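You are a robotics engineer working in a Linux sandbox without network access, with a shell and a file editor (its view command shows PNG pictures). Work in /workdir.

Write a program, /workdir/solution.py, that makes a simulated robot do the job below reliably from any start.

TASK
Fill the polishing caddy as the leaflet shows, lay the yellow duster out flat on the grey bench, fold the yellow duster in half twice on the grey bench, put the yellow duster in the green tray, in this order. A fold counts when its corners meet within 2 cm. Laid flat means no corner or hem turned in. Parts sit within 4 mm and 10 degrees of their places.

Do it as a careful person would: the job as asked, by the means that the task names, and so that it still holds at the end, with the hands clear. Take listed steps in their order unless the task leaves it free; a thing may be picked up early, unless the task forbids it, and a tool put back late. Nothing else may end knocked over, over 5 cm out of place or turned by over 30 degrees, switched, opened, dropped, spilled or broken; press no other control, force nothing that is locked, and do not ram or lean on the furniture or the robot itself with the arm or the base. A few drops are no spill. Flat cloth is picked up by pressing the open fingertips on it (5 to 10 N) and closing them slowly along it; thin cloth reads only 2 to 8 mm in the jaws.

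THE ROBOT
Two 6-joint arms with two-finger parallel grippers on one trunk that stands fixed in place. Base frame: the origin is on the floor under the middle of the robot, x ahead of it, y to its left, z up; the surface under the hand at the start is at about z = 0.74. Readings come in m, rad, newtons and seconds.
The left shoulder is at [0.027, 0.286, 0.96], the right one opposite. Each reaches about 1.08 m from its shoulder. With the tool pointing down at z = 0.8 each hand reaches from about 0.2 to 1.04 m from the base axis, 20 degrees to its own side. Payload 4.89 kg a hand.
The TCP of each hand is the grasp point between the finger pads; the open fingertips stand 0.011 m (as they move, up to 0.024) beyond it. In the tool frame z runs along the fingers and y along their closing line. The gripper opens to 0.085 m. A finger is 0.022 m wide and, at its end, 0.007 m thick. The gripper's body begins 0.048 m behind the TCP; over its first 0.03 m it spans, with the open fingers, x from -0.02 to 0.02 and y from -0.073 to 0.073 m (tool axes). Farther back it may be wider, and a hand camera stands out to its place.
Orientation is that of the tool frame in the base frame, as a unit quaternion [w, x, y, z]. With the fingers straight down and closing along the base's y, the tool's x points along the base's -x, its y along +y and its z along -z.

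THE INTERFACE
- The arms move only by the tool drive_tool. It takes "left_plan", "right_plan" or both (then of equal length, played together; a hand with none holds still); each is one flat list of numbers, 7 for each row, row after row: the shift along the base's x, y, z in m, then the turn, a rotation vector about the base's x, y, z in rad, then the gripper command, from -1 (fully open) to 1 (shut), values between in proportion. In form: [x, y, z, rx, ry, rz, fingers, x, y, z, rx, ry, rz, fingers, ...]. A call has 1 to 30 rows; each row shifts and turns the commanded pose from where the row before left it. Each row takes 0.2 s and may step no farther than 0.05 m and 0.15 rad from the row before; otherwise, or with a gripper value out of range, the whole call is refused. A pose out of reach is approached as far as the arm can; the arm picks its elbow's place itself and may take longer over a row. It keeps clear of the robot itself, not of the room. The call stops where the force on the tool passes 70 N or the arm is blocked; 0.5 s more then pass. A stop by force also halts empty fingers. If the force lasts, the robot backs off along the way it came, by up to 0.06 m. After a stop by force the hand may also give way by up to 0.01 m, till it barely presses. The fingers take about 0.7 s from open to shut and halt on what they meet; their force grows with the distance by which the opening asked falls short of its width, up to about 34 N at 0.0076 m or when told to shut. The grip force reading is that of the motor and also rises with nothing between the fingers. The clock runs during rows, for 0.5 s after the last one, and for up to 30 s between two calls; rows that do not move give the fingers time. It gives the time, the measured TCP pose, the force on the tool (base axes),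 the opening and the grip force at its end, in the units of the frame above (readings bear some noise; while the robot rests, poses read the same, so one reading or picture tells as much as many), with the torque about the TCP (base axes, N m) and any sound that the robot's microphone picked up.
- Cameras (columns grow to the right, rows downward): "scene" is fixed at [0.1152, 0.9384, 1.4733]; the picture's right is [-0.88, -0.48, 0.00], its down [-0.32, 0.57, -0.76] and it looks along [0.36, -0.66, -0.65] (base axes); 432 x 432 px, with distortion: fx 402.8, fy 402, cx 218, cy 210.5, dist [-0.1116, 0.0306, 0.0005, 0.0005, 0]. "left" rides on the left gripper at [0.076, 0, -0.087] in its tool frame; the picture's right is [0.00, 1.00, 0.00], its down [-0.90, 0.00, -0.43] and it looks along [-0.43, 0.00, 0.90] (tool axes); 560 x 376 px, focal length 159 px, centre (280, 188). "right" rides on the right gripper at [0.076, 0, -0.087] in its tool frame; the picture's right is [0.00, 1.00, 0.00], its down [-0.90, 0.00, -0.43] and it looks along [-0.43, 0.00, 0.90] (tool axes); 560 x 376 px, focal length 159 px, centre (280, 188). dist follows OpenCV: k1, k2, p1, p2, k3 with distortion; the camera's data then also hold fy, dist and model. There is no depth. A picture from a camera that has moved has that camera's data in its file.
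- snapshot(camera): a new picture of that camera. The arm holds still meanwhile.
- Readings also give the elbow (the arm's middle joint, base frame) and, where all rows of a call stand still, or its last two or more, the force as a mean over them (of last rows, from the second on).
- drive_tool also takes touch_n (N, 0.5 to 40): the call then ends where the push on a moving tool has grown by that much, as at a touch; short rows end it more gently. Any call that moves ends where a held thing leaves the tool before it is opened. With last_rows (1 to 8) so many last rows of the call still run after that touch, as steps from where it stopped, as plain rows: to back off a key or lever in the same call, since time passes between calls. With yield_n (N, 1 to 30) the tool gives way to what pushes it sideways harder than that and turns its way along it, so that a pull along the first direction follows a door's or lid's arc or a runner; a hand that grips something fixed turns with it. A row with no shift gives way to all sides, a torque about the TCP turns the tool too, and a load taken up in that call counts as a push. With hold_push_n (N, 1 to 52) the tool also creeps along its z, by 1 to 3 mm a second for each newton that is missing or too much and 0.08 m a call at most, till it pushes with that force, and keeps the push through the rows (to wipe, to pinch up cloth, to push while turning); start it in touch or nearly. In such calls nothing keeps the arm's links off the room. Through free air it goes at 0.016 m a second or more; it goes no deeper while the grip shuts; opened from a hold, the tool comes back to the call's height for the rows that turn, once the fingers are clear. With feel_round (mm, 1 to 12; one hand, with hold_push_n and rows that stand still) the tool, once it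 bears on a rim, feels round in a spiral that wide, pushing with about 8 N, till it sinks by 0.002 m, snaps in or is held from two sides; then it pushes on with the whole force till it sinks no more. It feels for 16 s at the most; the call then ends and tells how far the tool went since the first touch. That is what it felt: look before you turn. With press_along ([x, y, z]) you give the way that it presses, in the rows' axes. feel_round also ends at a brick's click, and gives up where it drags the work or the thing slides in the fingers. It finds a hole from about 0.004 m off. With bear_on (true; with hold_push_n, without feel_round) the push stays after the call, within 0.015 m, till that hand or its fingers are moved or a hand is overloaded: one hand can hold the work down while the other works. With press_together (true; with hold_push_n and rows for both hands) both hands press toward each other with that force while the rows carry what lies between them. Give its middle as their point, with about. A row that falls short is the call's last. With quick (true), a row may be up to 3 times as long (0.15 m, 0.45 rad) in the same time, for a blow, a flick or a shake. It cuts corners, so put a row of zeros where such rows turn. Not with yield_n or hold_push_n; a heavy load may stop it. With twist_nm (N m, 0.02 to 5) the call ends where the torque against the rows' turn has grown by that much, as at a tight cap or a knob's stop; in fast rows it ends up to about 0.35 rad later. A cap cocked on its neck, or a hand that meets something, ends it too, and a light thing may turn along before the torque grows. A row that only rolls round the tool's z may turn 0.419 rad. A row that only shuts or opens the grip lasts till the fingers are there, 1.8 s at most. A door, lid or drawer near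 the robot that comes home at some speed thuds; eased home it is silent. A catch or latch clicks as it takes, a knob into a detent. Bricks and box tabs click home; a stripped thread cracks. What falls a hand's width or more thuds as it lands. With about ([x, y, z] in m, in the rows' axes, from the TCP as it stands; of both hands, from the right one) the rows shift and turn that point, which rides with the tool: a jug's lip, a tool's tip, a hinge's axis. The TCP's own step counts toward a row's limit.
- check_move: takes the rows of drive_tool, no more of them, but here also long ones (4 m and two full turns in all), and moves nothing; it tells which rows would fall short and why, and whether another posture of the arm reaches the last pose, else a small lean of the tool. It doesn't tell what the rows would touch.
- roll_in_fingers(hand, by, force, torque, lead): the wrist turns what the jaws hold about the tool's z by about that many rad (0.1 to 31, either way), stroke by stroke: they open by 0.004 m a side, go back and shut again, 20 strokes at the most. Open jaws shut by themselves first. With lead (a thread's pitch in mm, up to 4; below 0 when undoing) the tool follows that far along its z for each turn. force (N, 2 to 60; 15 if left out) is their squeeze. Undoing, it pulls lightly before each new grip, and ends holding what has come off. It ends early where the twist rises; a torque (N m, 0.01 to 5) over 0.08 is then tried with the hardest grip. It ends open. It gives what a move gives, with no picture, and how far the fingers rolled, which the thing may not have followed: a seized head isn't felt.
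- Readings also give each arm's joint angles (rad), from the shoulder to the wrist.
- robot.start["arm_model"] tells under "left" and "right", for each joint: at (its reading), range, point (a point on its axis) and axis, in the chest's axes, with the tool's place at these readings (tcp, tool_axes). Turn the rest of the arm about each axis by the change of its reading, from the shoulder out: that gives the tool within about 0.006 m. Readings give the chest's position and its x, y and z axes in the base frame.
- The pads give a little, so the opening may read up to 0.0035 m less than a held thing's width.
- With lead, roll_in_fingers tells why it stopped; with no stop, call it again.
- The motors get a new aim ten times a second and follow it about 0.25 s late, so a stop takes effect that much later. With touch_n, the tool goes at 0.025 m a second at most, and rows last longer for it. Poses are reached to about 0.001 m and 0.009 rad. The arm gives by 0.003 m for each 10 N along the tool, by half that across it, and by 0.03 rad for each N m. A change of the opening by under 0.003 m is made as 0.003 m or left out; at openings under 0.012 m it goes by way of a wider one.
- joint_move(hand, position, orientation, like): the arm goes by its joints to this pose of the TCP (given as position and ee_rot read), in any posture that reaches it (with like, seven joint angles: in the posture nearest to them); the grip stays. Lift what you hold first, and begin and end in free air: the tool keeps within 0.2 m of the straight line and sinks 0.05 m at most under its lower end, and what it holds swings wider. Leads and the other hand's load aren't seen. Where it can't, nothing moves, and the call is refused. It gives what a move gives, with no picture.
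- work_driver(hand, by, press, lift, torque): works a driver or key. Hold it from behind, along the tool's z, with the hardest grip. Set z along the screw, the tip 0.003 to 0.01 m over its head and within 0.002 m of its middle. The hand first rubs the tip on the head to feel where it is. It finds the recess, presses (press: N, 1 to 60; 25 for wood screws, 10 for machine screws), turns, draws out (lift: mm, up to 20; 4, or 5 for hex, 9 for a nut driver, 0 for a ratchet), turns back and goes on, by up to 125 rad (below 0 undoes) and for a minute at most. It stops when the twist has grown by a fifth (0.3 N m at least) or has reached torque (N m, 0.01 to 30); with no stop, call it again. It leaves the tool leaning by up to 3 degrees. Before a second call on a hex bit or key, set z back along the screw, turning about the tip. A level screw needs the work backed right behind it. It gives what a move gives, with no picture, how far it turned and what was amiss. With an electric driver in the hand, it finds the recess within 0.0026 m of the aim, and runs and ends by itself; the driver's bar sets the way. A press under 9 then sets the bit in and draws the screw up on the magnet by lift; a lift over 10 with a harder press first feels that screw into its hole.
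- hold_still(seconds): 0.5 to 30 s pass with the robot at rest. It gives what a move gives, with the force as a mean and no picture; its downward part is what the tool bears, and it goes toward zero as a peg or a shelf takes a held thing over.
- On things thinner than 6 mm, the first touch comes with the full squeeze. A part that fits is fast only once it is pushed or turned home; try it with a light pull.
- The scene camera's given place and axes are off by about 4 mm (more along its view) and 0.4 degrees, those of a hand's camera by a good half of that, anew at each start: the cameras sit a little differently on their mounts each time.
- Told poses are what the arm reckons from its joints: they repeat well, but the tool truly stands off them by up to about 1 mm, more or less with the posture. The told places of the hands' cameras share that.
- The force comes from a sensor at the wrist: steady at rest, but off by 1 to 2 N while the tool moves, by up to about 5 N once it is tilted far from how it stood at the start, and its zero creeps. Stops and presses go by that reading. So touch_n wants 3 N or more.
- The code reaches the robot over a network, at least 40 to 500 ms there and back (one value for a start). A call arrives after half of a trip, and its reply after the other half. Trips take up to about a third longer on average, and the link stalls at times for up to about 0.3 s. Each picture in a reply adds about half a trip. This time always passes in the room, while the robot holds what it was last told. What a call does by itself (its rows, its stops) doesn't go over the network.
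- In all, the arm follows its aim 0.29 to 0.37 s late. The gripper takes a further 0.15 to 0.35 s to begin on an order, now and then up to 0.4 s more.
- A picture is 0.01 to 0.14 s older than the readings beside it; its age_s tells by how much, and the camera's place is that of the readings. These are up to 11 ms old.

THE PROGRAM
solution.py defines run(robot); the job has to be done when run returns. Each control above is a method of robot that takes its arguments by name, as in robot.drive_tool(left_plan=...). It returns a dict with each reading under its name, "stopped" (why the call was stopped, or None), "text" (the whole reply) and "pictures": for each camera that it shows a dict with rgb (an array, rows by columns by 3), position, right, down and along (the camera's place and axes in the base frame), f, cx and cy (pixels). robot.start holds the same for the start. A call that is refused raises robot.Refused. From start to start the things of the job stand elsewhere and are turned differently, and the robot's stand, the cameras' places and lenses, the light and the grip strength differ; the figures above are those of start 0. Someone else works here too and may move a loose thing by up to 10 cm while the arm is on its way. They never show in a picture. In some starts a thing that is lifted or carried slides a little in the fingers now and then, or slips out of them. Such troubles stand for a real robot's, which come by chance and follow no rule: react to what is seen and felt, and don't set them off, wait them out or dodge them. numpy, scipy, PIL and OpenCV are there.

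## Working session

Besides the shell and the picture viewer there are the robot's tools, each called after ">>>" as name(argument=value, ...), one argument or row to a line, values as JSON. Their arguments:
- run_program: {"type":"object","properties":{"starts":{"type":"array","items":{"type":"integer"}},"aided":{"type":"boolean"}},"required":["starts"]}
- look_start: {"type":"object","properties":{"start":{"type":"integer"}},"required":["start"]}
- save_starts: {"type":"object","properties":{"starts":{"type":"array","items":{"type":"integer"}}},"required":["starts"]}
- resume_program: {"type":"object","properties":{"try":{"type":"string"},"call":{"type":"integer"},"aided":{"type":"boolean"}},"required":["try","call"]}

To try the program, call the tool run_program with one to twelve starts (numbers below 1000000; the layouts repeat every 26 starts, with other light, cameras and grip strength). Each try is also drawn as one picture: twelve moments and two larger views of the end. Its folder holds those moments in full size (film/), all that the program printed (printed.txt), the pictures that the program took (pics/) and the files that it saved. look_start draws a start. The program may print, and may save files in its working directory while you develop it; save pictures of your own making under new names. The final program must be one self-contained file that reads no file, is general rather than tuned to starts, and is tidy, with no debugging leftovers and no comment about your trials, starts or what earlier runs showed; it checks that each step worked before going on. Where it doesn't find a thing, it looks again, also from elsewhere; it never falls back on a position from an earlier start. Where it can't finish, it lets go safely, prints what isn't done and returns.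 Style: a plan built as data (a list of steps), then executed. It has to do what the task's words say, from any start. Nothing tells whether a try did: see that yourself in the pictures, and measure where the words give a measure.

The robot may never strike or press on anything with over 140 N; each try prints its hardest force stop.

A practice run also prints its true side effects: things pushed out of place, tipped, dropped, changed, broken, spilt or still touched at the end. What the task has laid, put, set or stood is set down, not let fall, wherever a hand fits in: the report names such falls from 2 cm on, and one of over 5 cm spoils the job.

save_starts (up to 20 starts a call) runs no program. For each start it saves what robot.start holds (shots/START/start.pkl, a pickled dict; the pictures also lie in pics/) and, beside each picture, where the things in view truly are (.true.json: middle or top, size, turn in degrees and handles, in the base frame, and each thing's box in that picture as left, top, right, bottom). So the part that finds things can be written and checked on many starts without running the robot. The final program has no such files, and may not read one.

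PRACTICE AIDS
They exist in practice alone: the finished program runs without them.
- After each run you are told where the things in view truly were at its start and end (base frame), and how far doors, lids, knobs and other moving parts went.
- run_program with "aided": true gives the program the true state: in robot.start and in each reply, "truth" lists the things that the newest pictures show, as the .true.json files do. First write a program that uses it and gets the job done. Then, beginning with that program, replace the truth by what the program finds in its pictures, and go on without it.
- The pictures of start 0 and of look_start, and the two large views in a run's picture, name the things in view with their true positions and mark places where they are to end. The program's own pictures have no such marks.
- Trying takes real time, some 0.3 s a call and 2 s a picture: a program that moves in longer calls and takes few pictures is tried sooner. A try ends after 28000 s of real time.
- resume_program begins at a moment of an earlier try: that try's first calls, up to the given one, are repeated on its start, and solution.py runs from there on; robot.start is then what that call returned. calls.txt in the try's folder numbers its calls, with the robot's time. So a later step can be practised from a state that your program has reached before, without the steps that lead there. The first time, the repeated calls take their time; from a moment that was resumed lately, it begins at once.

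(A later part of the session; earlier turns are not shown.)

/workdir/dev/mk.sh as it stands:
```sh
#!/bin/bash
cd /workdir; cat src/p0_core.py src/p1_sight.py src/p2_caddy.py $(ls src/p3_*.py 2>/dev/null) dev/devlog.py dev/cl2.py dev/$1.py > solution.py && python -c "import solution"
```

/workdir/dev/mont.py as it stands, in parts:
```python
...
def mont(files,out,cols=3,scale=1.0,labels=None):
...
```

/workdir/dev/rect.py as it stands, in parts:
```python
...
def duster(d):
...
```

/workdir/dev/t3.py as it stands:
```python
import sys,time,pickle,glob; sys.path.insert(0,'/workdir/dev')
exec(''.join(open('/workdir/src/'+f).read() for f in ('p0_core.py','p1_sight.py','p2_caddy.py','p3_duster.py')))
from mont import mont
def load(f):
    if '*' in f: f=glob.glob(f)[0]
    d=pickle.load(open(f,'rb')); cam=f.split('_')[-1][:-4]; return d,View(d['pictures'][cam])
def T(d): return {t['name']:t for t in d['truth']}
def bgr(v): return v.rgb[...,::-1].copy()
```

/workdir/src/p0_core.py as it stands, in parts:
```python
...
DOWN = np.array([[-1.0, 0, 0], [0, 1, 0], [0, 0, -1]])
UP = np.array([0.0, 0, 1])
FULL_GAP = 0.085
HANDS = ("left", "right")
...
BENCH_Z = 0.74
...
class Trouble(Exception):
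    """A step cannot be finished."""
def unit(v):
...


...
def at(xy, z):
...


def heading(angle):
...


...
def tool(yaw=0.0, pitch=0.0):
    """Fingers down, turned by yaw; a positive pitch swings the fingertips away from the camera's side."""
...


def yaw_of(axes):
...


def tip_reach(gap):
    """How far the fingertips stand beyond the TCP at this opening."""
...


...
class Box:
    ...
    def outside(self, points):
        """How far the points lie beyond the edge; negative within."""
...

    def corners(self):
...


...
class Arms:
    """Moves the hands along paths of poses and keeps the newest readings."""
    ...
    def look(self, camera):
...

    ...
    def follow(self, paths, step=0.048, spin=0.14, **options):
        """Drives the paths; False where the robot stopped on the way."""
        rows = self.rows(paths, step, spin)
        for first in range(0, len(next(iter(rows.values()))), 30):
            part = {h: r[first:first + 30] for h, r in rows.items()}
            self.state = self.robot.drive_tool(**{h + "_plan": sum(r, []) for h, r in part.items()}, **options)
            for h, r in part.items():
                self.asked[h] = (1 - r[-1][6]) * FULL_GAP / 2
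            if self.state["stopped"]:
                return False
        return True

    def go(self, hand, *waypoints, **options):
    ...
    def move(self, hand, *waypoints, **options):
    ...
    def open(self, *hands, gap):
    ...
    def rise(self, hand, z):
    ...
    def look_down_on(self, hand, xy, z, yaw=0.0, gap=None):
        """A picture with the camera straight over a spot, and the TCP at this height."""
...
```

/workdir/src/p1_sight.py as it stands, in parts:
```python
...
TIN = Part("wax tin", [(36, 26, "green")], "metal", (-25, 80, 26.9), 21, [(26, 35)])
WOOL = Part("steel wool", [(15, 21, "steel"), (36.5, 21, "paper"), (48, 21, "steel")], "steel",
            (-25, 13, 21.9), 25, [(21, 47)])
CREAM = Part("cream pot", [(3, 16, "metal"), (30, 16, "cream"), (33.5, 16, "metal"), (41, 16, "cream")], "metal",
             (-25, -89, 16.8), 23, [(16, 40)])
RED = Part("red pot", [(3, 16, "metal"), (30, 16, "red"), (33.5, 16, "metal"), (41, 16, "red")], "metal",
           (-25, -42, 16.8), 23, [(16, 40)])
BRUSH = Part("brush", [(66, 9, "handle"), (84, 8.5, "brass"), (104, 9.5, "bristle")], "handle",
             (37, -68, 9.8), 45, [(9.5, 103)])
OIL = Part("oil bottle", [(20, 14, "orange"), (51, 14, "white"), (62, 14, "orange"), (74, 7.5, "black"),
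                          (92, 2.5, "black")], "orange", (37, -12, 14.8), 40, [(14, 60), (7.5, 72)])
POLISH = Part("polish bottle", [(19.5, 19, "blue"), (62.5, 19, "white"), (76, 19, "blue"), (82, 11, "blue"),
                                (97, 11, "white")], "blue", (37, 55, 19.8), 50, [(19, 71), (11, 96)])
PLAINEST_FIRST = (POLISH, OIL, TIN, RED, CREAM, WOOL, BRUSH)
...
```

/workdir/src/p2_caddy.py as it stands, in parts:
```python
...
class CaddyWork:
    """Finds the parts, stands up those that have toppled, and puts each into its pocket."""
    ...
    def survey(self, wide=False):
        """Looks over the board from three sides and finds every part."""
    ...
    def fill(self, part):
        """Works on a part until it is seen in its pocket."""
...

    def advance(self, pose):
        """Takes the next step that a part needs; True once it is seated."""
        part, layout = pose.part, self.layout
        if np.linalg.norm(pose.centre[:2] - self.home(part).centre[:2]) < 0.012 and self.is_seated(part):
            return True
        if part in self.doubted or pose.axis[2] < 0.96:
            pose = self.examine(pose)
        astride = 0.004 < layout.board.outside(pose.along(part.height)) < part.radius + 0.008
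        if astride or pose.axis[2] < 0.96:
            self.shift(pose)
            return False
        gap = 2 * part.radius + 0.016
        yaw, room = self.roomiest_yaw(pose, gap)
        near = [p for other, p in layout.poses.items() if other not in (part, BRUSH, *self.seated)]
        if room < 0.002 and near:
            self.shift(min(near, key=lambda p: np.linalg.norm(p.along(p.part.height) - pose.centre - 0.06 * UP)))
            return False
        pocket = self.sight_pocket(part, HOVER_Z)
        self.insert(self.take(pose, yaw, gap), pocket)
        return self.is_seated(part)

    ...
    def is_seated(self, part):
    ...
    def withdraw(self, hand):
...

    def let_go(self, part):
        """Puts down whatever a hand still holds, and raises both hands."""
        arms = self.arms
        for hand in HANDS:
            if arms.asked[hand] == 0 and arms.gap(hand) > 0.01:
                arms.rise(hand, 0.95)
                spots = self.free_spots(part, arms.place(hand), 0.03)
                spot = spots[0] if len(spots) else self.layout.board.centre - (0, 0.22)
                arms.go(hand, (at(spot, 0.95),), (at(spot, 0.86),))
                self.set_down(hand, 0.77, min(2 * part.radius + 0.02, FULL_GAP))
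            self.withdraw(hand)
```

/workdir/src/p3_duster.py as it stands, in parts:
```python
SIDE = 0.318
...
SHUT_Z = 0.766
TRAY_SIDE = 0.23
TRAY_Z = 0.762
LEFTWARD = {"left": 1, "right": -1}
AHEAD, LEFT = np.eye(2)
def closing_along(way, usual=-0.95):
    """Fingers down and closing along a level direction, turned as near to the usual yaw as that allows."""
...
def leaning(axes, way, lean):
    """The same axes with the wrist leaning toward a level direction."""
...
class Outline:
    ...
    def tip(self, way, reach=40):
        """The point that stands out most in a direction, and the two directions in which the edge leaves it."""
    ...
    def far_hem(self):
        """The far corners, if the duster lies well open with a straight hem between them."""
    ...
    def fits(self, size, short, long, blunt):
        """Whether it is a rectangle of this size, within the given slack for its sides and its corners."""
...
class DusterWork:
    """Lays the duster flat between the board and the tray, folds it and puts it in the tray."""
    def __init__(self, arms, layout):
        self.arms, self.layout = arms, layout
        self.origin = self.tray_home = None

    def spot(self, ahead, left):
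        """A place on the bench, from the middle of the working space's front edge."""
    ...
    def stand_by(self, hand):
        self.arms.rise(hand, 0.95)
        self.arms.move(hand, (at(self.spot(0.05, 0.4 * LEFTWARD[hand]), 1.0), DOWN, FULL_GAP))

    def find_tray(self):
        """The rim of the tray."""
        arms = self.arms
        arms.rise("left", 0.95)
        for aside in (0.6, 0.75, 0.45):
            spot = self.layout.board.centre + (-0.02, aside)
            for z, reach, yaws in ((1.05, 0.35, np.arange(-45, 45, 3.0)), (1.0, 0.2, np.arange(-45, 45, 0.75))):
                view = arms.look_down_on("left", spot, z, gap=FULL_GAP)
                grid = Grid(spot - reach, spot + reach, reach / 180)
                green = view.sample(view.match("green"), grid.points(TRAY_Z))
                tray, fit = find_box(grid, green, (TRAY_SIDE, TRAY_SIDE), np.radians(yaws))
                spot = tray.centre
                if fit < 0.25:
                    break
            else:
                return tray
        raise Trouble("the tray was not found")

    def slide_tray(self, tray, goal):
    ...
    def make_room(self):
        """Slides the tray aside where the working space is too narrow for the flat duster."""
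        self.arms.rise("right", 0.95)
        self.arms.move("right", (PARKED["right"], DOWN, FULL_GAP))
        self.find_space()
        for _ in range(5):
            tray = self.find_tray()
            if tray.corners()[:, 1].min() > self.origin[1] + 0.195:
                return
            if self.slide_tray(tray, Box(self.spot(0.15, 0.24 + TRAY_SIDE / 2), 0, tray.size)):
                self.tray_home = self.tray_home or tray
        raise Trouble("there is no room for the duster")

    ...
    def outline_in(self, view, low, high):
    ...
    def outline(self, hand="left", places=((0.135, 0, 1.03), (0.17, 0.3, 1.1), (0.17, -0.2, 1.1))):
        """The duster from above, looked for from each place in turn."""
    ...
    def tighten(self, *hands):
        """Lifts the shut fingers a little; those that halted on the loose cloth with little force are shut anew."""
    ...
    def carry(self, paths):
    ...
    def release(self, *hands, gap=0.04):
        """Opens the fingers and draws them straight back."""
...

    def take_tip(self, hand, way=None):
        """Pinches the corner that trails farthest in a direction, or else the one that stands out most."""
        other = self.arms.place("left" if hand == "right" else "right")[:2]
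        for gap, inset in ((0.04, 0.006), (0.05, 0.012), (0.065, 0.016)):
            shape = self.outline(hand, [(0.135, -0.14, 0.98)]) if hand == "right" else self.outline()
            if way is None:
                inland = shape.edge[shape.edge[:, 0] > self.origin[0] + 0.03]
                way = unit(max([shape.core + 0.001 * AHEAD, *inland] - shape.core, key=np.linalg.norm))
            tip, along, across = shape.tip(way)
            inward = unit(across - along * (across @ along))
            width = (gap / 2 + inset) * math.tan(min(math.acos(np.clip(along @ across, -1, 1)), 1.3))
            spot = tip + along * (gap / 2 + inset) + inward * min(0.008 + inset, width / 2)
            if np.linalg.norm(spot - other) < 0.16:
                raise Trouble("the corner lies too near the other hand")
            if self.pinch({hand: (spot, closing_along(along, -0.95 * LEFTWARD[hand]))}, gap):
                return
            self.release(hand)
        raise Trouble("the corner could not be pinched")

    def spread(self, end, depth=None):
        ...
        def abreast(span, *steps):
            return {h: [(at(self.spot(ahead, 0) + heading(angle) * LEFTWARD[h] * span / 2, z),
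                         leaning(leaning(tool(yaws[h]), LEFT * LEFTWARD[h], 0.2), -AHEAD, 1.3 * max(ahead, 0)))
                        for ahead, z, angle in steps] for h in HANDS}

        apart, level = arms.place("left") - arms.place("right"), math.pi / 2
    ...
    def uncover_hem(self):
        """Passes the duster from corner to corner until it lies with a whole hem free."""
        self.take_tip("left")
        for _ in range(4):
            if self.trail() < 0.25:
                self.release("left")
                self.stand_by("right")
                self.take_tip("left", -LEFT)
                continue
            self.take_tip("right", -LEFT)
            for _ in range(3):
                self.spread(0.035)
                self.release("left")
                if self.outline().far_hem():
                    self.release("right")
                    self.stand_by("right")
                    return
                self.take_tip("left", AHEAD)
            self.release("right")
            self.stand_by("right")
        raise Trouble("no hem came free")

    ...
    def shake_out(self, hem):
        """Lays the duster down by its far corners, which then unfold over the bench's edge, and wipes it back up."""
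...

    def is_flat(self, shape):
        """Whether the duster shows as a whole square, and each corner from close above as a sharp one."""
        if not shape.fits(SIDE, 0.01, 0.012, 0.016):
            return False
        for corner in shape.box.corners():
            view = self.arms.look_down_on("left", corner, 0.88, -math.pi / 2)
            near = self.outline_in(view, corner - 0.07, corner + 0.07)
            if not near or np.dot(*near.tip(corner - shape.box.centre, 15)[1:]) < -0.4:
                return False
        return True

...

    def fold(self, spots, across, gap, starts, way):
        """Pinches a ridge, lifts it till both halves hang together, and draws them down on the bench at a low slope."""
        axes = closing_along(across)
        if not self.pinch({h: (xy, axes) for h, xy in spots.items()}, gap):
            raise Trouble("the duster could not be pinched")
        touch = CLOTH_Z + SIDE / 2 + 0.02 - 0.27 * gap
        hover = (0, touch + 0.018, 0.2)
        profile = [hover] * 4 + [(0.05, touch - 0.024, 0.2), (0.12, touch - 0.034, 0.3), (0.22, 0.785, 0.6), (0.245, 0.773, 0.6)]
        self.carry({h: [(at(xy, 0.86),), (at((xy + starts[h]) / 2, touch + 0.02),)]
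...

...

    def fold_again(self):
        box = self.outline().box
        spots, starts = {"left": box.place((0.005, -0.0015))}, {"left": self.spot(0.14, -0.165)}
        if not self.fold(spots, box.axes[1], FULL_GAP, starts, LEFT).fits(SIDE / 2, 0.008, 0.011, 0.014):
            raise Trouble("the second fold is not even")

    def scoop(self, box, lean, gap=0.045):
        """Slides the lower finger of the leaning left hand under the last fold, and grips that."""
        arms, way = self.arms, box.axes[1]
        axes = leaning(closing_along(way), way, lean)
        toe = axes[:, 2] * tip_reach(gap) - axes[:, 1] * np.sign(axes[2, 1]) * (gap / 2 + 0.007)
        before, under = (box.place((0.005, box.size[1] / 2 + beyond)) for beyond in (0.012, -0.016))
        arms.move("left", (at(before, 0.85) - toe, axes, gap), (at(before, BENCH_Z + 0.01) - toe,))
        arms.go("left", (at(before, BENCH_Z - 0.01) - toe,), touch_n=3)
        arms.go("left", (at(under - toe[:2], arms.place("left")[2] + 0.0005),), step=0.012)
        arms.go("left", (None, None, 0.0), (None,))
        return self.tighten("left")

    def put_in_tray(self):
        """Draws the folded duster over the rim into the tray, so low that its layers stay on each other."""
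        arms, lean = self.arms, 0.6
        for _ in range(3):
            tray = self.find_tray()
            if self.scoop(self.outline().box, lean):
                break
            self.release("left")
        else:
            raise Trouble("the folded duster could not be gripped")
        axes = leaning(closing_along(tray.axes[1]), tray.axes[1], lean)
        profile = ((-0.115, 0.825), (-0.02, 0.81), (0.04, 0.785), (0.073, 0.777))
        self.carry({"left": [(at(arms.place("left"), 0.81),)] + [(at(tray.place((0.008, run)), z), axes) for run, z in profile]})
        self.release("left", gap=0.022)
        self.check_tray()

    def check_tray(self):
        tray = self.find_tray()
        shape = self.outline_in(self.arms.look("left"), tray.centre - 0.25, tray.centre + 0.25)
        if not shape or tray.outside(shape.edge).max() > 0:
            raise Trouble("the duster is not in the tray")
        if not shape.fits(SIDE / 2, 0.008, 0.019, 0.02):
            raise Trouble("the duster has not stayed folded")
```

View /workdir/view/a.png

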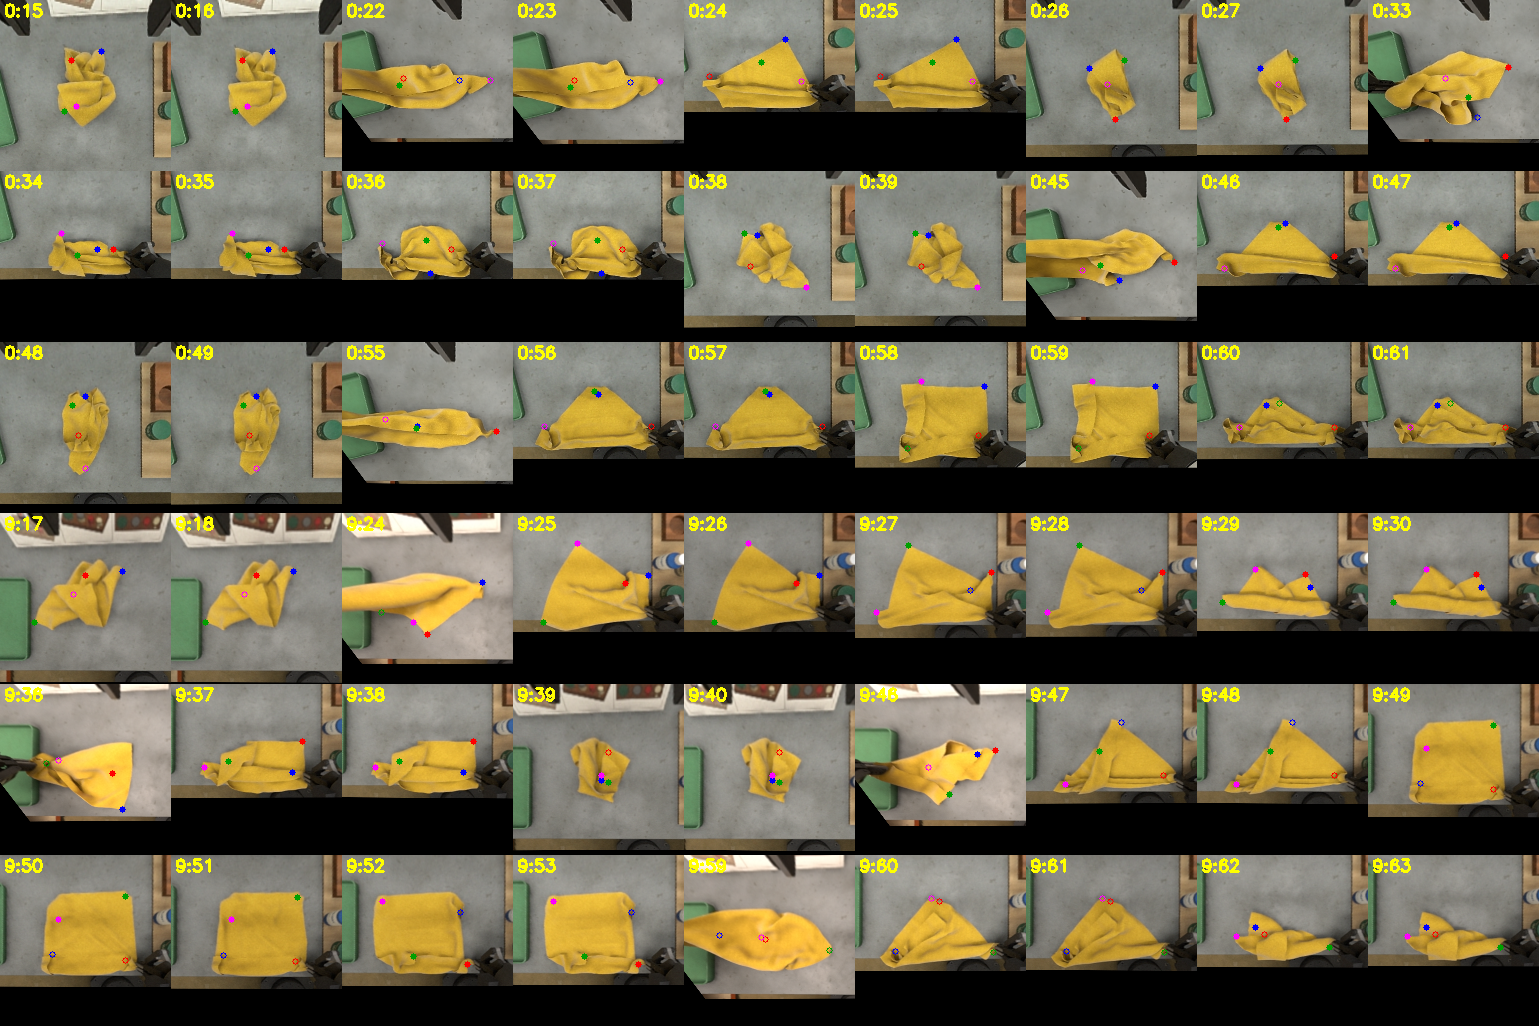

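```bash
cd /workdir; cp src/p3_duster.py dev/p3_run041.py; python - <<'EOF'
import re
p='src/p3_duster.py'; s=open(p).read()
def rep(a,b,n=1):
    global s
    assert s.count(a)==n,(a,s.count(a)); s=s.replace(a,b)
rep('''        self.origin = self.tray_home = None
''','''        self.origin = self.tray = self.tray_home = None
''')
rep('''            else:
                return tray
        raise Trouble("the tray was not found")''','''            else:
                self.tray = tray
                return tray
        raise Trouble("the tray was not found")''')
rep("self.origin[1] + 0.195:","self.origin[1] + 0.21:")
rep('''        self.arms.rise(hand, 0.95)
        for ahead, left, z in places:
            view = self.arms.look_down_on(hand, self.spot(ahead, left), z, gap=FULL_GAP)
            shape = self.outline_in(view, self.spot(0, left - 0.42), self.spot(ahead + 0.24, left + 0.42))
            if shape:
                return shape
        raise Trouble("the duster was not found")
''','''        self.arms.rise(hand, 0.95)
        for ahead, left, z in places:
            view = self.arms.look_down_on(hand, self.spot(ahead, left), z, gap=FULL_GAP)
            shape = self.outline_in(view, self.spot(0, left - 0.42), self.spot(ahead + 0.24, left + 0.42))
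            if shape and (abs(shape.core[1] - view.place[1]) < 0.22 or len(places) == 1):
                return shape
        raise Trouble("the duster was not found")
''')
rep('''    def take_tip(self, hand, way=None):
        """Pinches the corner that trails farthest in a direction, or else the one that stands out most."""
        other = self.arms.place("left" if hand == "right" else "right")[:2]
''','''    def make_way(self, hand, spot):
        """Leans a hand that waits with its corner away from a spot nearby."""
        arms = self.arms
        tips = arms.place(hand) + arms.axes(hand)[:, 2] * tip_reach(0)
        away = tips[:2] - spot
        if np.linalg.norm(away) < 0.11:
            raise Trouble("the corner lies too near the other hand")
        if np.linalg.norm(away) < 0.18:
            axes = leaning(tool(yaw_of(arms.axes(hand))), away, 0.6)
            self.carry({hand: [(tips + 0.006 * UP - axes[:, 2] * tip_reach(0), axes)]})

    def take_tip(self, hand, way=None):
        """Pinches the corner that trails farthest in a direction, or else the one that stands out most."""
''')
rep('''                inland = shape.edge[shape.edge[:, 0] > self.origin[0] + 0.03]
                way = unit(max([shape.core + 0.001 * AHEAD, *inland] - shape.core, key=np.linalg.norm))
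''','''                level = (shape.edge[:, 0] > self.origin[0] + 0.03) & (np.abs(self.tray.outside(shape.edge) - 0.02) > 0.04)
                way = unit(max([shape.core + 0.001 * AHEAD, *shape.edge[level]] - shape.core, key=np.linalg.norm))
''')
rep('''            if np.linalg.norm(spot - other) < 0.16:
                raise Trouble("the corner lies too near the other hand")
''','''            self.make_way("left" if hand == "right" else "right", spot)
''')
rep('''            return {h: [(at(self.spot(ahead, 0) + heading(angle) * LEFTWARD[h] * span / 2, z),
                         leaning(leaning(tool(yaws[h]), LEFT * LEFTWARD[h], 0.2), -AHEAD, 1.3 * max(ahead, 0)))
                        for ahead, z, angle in steps] for h in HANDS}
''','''            splay = np.interp(span, (0.11, 0.2), (0.55, 0.2))
            return {h: [(at(self.spot(ahead, 0) + heading(angle) * LEFTWARD[h] * span / 2, z),
                         leaning(leaning(tool(yaws[h]), heading(angle) * LEFTWARD[h], splay), -AHEAD, 1.3 * max(ahead, 0)))
                        for ahead, z, angle in steps] for h in HANDS}
''')
rep('self.take_tip("left", AHEAD)','self.take_tip("left", AHEAD - 0.25 * LEFT)')
i=s.index('    def is_flat('); j=s.index('    def fold(self')
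s=s[:i]+'''    def is_sharp(self, corner, inward):
        """Whether a corner of the square shows from close above as a sharp one."""
        view = self.arms.look_down_on("left", corner, 0.88, -math.pi / 2, FULL_GAP)
        near = self.outline_in(view, corner - 0.07, corner + 0.07)
        return bool(near) and np.dot(*near.tip(-inward, 15)[1:]) > -0.4

    def press_corner(self, corner, inward):
        """Strokes a curled corner outward with the shut fingers and presses it down."""
        arms, z = self.arms, BENCH_Z + 0.007 + tip_reach(0)
        arms.move("left", (at(corner + 0.055 * inward, 0.88), DOWN, 0.0), (at(corner + 0.055 * inward, z),))
        arms.go("left", (at(corner + 0.014 * inward, z),), step=0.015)
        arms.go("left", (at(corner + 0.014 * inward, z - 0.012),), touch_n=4)
        arms.rise("left", 0.88)

    def smooth_corners(self, box):
        """Presses down the corners that are not sharp; True if all four then are."""
        for corner in box.corners():
            inward = unit(box.centre - corner)
            if not self.is_sharp(corner, inward):
                self.press_corner(corner, inward)
                if not self.is_sharp(corner, inward):
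                    return False
        return True

    def lay_flat(self):
        """Works on the duster until it shows as a whole square with sharp corners."""
        for _ in range(8):
            shape = self.outline()
            if shape.fits(SIDE, 0.01, 0.012, 0.028):
                smooth = self.smooth_corners(shape.box)
                shape = self.outline()
                if smooth and shape.fits(SIDE, 0.01, 0.012, 0.016):
                    return
            if shape.far_hem():
                self.shake_out(shape.far_hem())
            else:
                self.uncover_hem()
        raise Trouble("the duster does not lie flat")

'''+s[j:]
i=s.index('    def fold_again(')
s=s[:i]+'''    def fold_again(self):
        box = self.outline().box
        spots, starts = {"left": box.place((0.005, -0.003))}, {"left": self.spot(0.14, -0.165)}
        if not self.fold(spots, box.axes[1], FULL_GAP, starts, LEFT).fits(SIDE / 2, 0.012, 0.02, 0.022):
            raise Trouble("the second fold is not even")

    def scoop(self, gap=0.045):
        """Slides the lower finger of the leaning left hand under the last fold and grips it; gives the way it faces."""
        arms = self.arms
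        for _ in range(3):
            box = self.outline().box
            axes = leaning(closing_along(box.axes[1]), box.axes[1], DRAG_LEAN)
            toe = axes[:, 2] * tip_reach(gap) - axes[:, 1] * np.sign(axes[2, 1]) * (gap / 2 + 0.007)
            before, under = (box.place((0.005, box.size[1] / 2 + beyond)) for beyond in (0.012, -0.016))
            arms.move("left", (at(before, 0.85) - toe, axes, gap), (at(before, BENCH_Z + 0.01) - toe,))
            arms.go("left", (at(before, BENCH_Z - 0.01) - toe,), touch_n=3)
            arms.go("left", (at(under - toe[:2], arms.place("left")[2] + 0.0005),), step=0.012)
            arms.go("left", (None, None, 0.0), (None,))
            if self.tighten("left"):
                return box.axes[1]
            self.release("left")
        raise Trouble("the folded duster could not be gripped")

    def straighten(self):
        """Draws the folded duster a little way by its fold, which takes the slack out of its lowest layer."""
        way = self.scoop()
        place = self.arms.place("left")
        self.carry({"left": [(place + at(0.012 * way, 0.01),), (place + at(0.03 * way, -0.012),)]})
        self.release("left", gap=0.022)
        if not self.outline().fits(SIDE / 2, 0.008, 0.011, 0.016):
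            raise Trouble("the corners do not meet")

    def put_in_tray(self):
        """Draws the folded duster over the rim into the tray, so low that its layers stay on each other."""
        tray = self.find_tray()
        self.scoop()
        axes = leaning(closing_along(tray.axes[1]), tray.axes[1], DRAG_LEAN)
        profile = ((-0.115, 0.825), (-0.02, 0.81), (0.04, 0.785), (0.073, 0.777))
        self.carry({"left": [(at(self.arms.place("left"), 0.81),)]
                    + [(at(tray.place((0.008, run)), z), axes) for run, z in profile]})
        self.release("left", gap=0.022)
        self.check_tray()

    def check_tray(self):
        tray = self.find_tray()
        shape = self.outline_in(self.arms.look("left"), tray.centre - 0.25, tray.centre + 0.25)
        if not shape or tray.outside(shape.edge).max() > 0:
            raise Trouble("the duster is not in the tray")
        if not shape.fits(SIDE / 2, 0.008, 0.019, 0.02):
            raise Trouble("the duster has not stayed folded")
'''
rep('''(0.22, 0.785, 0.6), (0.245, 0.773, 0.6)]''','''(0.22, 0.785, DRAG_LEAN),
                                 (0.245, 0.773, DRAG_LEAN)]''')
rep('''TRAY_SIDE = 0.23
''','''DRAG_LEAN = 0.6
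TRAY_SIDE = 0.23
''')
open(p,'w').write(s)

p='src/p0_core.py'; s=open(p).read()
rep('''            self.state = self.robot.drive_tool(**{h + "_plan": sum(r, []) for h, r in part.items()}, **options)
''','''            try:
                self.state = self.robot.drive_tool(**{h + "_plan": sum(r, []) for h, r in part.items()}, **options)
            except self.robot.Refused as refusal:
                raise Trouble(f"a move was refused: {refusal}") from refusal
''')
open(p,'w').write(s)

p='src/p2_caddy.py'; s=open(p).read()
rep('''    def advance(self, pose):''','''    def check(self):
        """Looks at every pocket once more, and fills again those whose part is no longer seated."""
        self.survey()
        for part in [part for part in PLAINEST_FIRST if not self.is_seated(part)]:
            self.seated.discard(part)
            self.fill(part)

    def advance(self, pose):''')
rep('''    def let_go(self, part):''','''    def raise_hands(self):
        for hand in HANDS:
            self.withdraw(hand)

    def let_go(self, part):''')
open(p,'w').write(s)
EOF
cat > src/p4_plan.py <<'EOF'


Step = collections.namedtuple("Step", "name action recover needs again")
LEAFLET_ORDER = (WOOL, TIN, CREAM, RED, BRUSH, OIL, POLISH)
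TRIES = 7


def plan(caddy, duster):
    """The job. Each step checks its own result, and names the step it needs and the one to go back to if it fails."""
    find, check, room, back = "find the caddy", "check the caddy", "make room on the bench", "slide the tray back"
    flat, once, twice = "lay the duster flat", "fold the duster once", "fold the duster a second time"
    even, tray = "even out the folded duster", "put the duster in the tray"
    return [
        Step(find, caddy.find_caddy, caddy.raise_hands, None, find),
        *(Step(f"put the {part.name} in the caddy", functools.partial(caddy.fill, part),
               functools.partial(caddy.let_go, part), find, None) for part in LEAFLET_ORDER),
        Step(check, caddy.check, caddy.raise_hands, find, None),
        Step(room, duster.make_room, duster.let_go, find, room),
        Step(flat, duster.lay_flat, duster.let_go, room, room),
        Step(once, duster.fold_once, duster.let_go, flat, room),
        Step(twice, duster.fold_again, duster.let_go, once, room),
        Step(even, duster.straighten, duster.let_go, twice, room),
        Step(tray, duster.put_in_tray, duster.let_go, even, room),
        Step(back, duster.return_tray, duster.let_go, find, back),
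        Step("check the duster in the tray", duster.check_tray, duster.let_go, tray, room),
        Step("take the hands away", caddy.raise_hands, caddy.raise_hands, None, None),
    ]


def attempt(name, action):
    """Whether an action came to its end; says why if it did not."""
    try:
        action()
    except (Trouble, ValueError, IndexError) as trouble:
        print(f"{name}: {trouble}")
        return False
    return True


def run(robot):
    arms = Arms(robot)
    caddy = CaddyWork(arms)
    steps = plan(caddy, DusterWork(arms, caddy.layout))
    names = [step.name for step in steps]
    done, failures, index = set(), collections.Counter(), 0
    while index < len(steps):
        step = steps[index]
        index += 1
        if step.needs and step.needs not in done:
            continue
        if attempt(step.name, step.action):
            done.add(step.name)
            continue
        attempt("letting go", step.recover)
        failures[step.name] += 1
        if step.again and failures[step.name] < TRIES:
            index = names.index(step.again)
            done -= set(names[index:])
    undone = [name for name in names if name not in done]
    print("Not done: " + "; ".join(undone) + "." if undone else "The job is done.")
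EOF
sed -n 1,400p src/p3_duster.py | grep -n "def let_go" -A18; python - <<'EOF'
import json,glob
for f in sorted(glob.glob('/workdir/shots/0/pics/*.true.json'))[:1]:
    print(open(f).read()[:2500])
EOF
```

```text
194:    def let_go(self):
195-        """Lays the duster down well within the bench if a hand still has it, and raises both hands."""
196-        arms = self.arms
197-        holding = [h for h in HANDS if self.holds(h)]
198-        for hand in HANDS:
199-            if hand not in holding:
200-                arms.open(hand, gap=0.04)
201-                self.stand_by(hand)
202-        if holding:
203-            middle = np.mean([arms.place(h)[:2] for h in holding], axis=0)
204-            spots = ((middle, 0.98), (self.spot(0.22, 0), 1.05), (self.spot(0.2, 0), 0.9), (self.spot(0.13, 0), 0.79))
205-            arms.follow({h: [(at(arms.place(h)[:2] - middle + xy, z),) for xy, z in spots] for h in holding}, step=0.03)
206-            self.release(*holding)
207-        for hand in holding[::-1]:
208-            self.stand_by(hand)
209-
210-    def hanging_length(self, yaw):
211-        """Turns the left hand, and gives how far the duster then seems to hang from it in the right hand's picture."""
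212-        self.carry({"left": [(None, tool(yaw))] + [(None,)] * 3})
{"time_s": 0.0, "things": [{"name": "green wax tin", "centre": [0.573, -0.024, 0.767], "size": [0.052, 0.052, 0.036], "yaw": 94.0, "tilt": 0, "foot_top_z": [0.749, 0.785], "box": [190, 151, 217, 175]}, {"name": "steel wool roll", "centre": [0.454, -0.105, 0.773], "size": [0.042, 0.042, 0.048], "yaw": 47.0, "tilt": 0, "foot_top_z": [0.749, 0.797], "box": [134, 97, 170, 120]}, {"name": "red touch-up pot", "centre": [0.496, -0.189, 0.769], "size": [0.032, 0.032, 0.041], "yaw": -54.0, "tilt": 0, "foot_top_z": [0.749, 0.79], "box": [108, 122, 138, 138]}, {"name": "cream touch-up pot", "centre": [0.58, -0.095, 0.769], "size": [0.032, 0.032, 0.041], "yaw": -169.0, "tilt": 0, "foot_top_z": [0.749, 0.79], "box": [164, 157, 187, 174]}, {"name": "blue polish bottle", "centre": [0.522, -0.119, 0.797], "size": [0.038, 0.038, 0.097], "yaw": -61.0, "tilt": 0, "foot_top_z": [0.749, 0.846], "box": [124, 132, 172, 155]}, {"name": "orange oil bottle", "centre": [0.592, -0.148, 0.795], "size": [0.028, 0.028, 0.092], "yaw": -45.0, "tilt": 0, "foot_top_z": [0.749, 0.841], "box": [132, 163, 166, 182]}, {"name": "round dusting brush", "centre": [0.56, -0.21, 0.801], "size": [0.021, 0.021, 0.104], "yaw": -90.0, "tilt": 0, "foot_top_z": [0.749, 0.853], "box": [84, 153, 133, 173]}, {"name": "yellow duster", "centre": [0.647, 0.205, 0.757], "corners": [[0.535, 0.223, 0.755], [0.609, 0.12, 0.751], [0.747, 0.159, 0.746], [0.737, 0.255, 0.774]], "top_z": 0.806, "own_corners": [[0.722, 0.246, 0.741], [0.747, 0.159, 0.746], [0.585, 0.23, 0.742], [0.57, 0.266, 0.741]], "lies_open": 0.26, "box": [263, 142, 325, 219]}, {"name": "grey bench", "top": [0.795, 0.2, 0.74], "size": [1.49, 0.79], "yaw": -90.0}, {"name": "duster tray", "top": [0.566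, 0.535, 0.744], "size": [0.224, 0.224], "yaw": -76.0}, {"name": "caddy board", "centre": [0.605, -0.13, 0.751], "size": [0.28, 0.33, 0.023], "yaw": -90.0, "tilt": 0, "foot_top_z": [0.74, 0.763], "box": [86, 102, 231, 222]}, {"name": "polishing caddy", "centre": [0.69, -0.13, 0.761], "size": [0.232, 0.128, 0.024], "yaw": -90.0, "tilt": 0, "foot_top_z": [0.749, 0.773], "box": [122, 179, 222, 223]}]}
```

```bash
cd /workdir; ls view | head -40; python - <<'EOF'
exec(open('dev/t3.py').read())
ims=[];lab=[]
for run in ('041_start9','041_start0','041_start11','041_start14'):
    best=None
    for f in sorted(glob.glob(f'runs/{run}/snap*'))[:30]:
        d,v=load(f); t=T(d).get('caddy leaflet')
        if t and t.get('box'):
            l,tp,r,b=t['box']; ar=(r-l)*(b-tp)
            if tp>2 and l>2 and r<557 and (best is None or ar>best[0]): best=(ar,f,t['box'],bgr(v))
    if best:
        l,tp,r,b=best[2]; ims.append(cv2.resize(best[3][tp:b,l:r],(760,500),interpolation=cv2.INTER_CUBIC)); lab.append(best[1][5:])
mont(ims,'view/a.png',2,1,lab)
EOF
```

```text
a.png
b.pngTraceback (most recent call last):
  File "<stdin>", line 12, in <module>
  File "/workdir/dev/mont.py", line 5, in mont
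    h=max(i.shape[0] for i in ims);w=max(i.shape[1] for i in ims)
ValueError: max() iterable argument is empty
```

View /workdir/view/a.png

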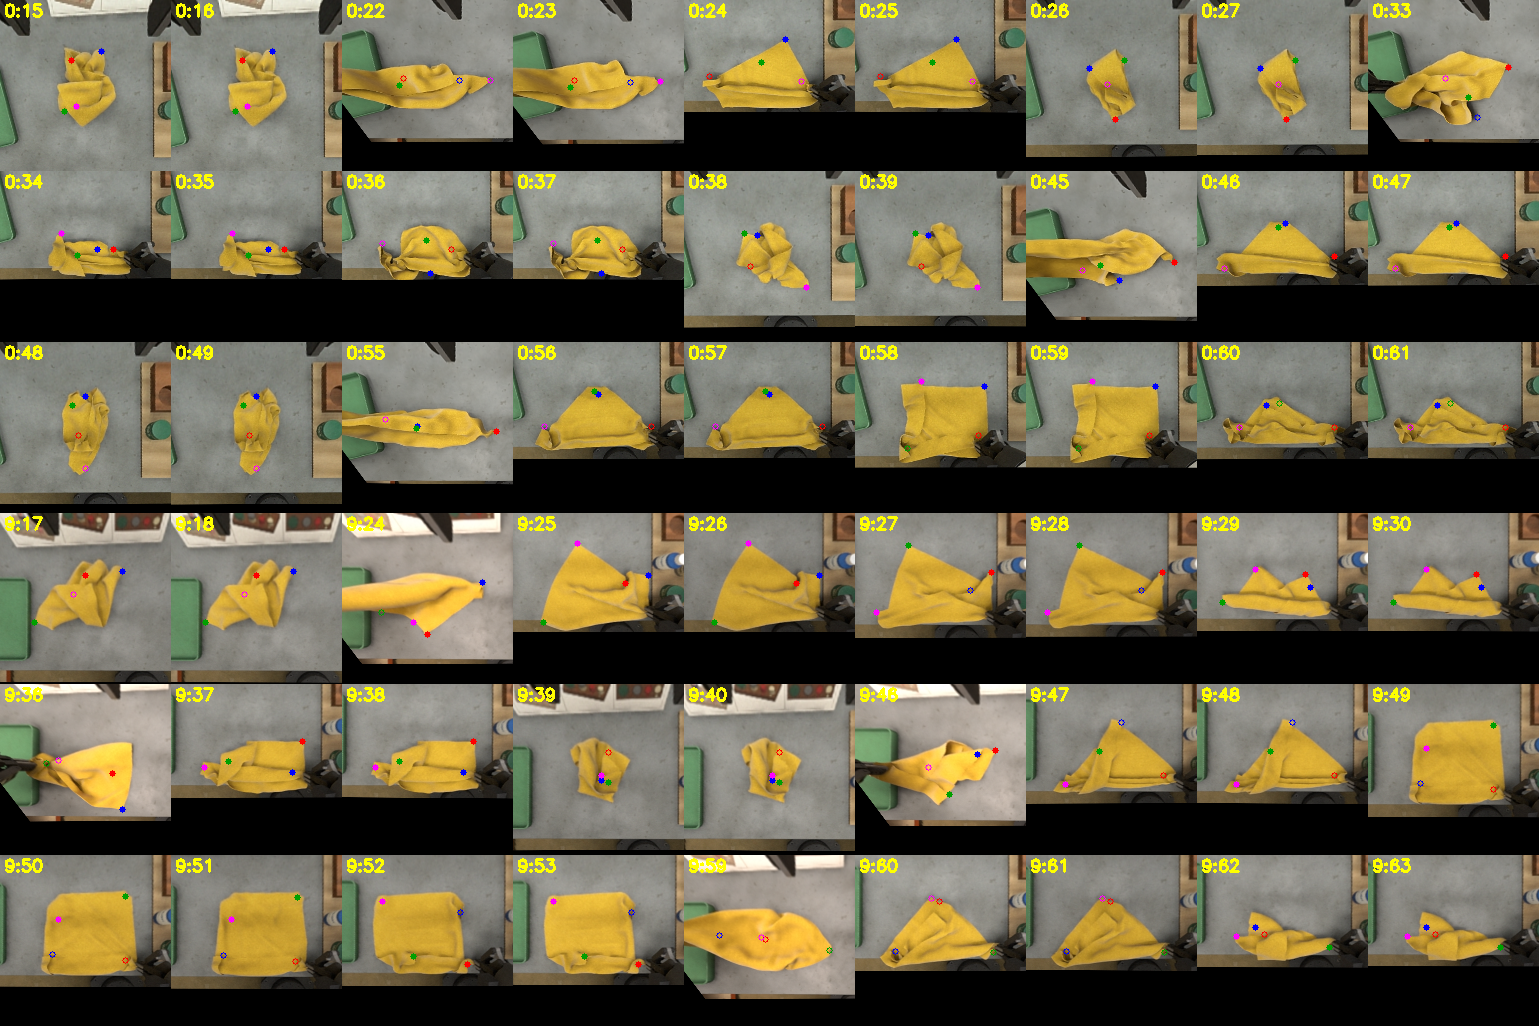

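```bash
cd /workdir; ls pics pics/* runs/003_start7/pics runs/004_start7/pics runs/005_start0/pics| head -70; python - <<'EOF'
exec(open('dev/t3.py').read())
res=[]
for f in glob.glob('runs/00[3-9]*/snap*')+glob.glob('runs/02[4-7]*/snap00[1-9]*'):
    try: d=pickle.load(open(f,'rb'))
    except Exception: continue
    for t in d.get('truth') or []:
        if t['name']=='caddy leaflet' and t.get('box'):
            l,tp,r,b=t['box']; res.append(((r-l)*(b-tp),f,t['box']))
res.sort(reverse=True); print(*res[:12],sep='\n')
EOF
```

```text
pics:

runs/003_start7/pics:
000_left.json
000_left.png
000_right.json
000_right.png
000_scene.json
000_scene.png

runs/004_start7/pics:
000_left.json
000_left.png
000_right.json
000_right.png
000_scene.json
000_scene.png
004_right.json
004_right.png
006_right.json
006_right.png
008_right.json
008_right.png
011_right.json
011_right.png
013_right.json
013_right.png
015_right.json
015_right.png
018_right.json
018_right.png
020_right.json
020_right.png
022_right.json
022_right.png
025_right.json
025_right.png
027_left.json
027_left.png
028_scene.json
028_scene.png

runs/005_start0/pics:
000_left.json
000_left.png
000_right.json
000_right.png
000_scene.json
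000_scene.png
002_left.json
002_left.png
006_left.json
006_left.png
008_left.json
008_left.png
011_scene.json
011_scene.png
013_scene.json
013_scene.png
015_right.json
015_right.png
016_left.json
016_left.png
019_right.json
019_right.png
021_right.json
021_right.png
ls: cannot access 'pics/*': No such file or directory
```

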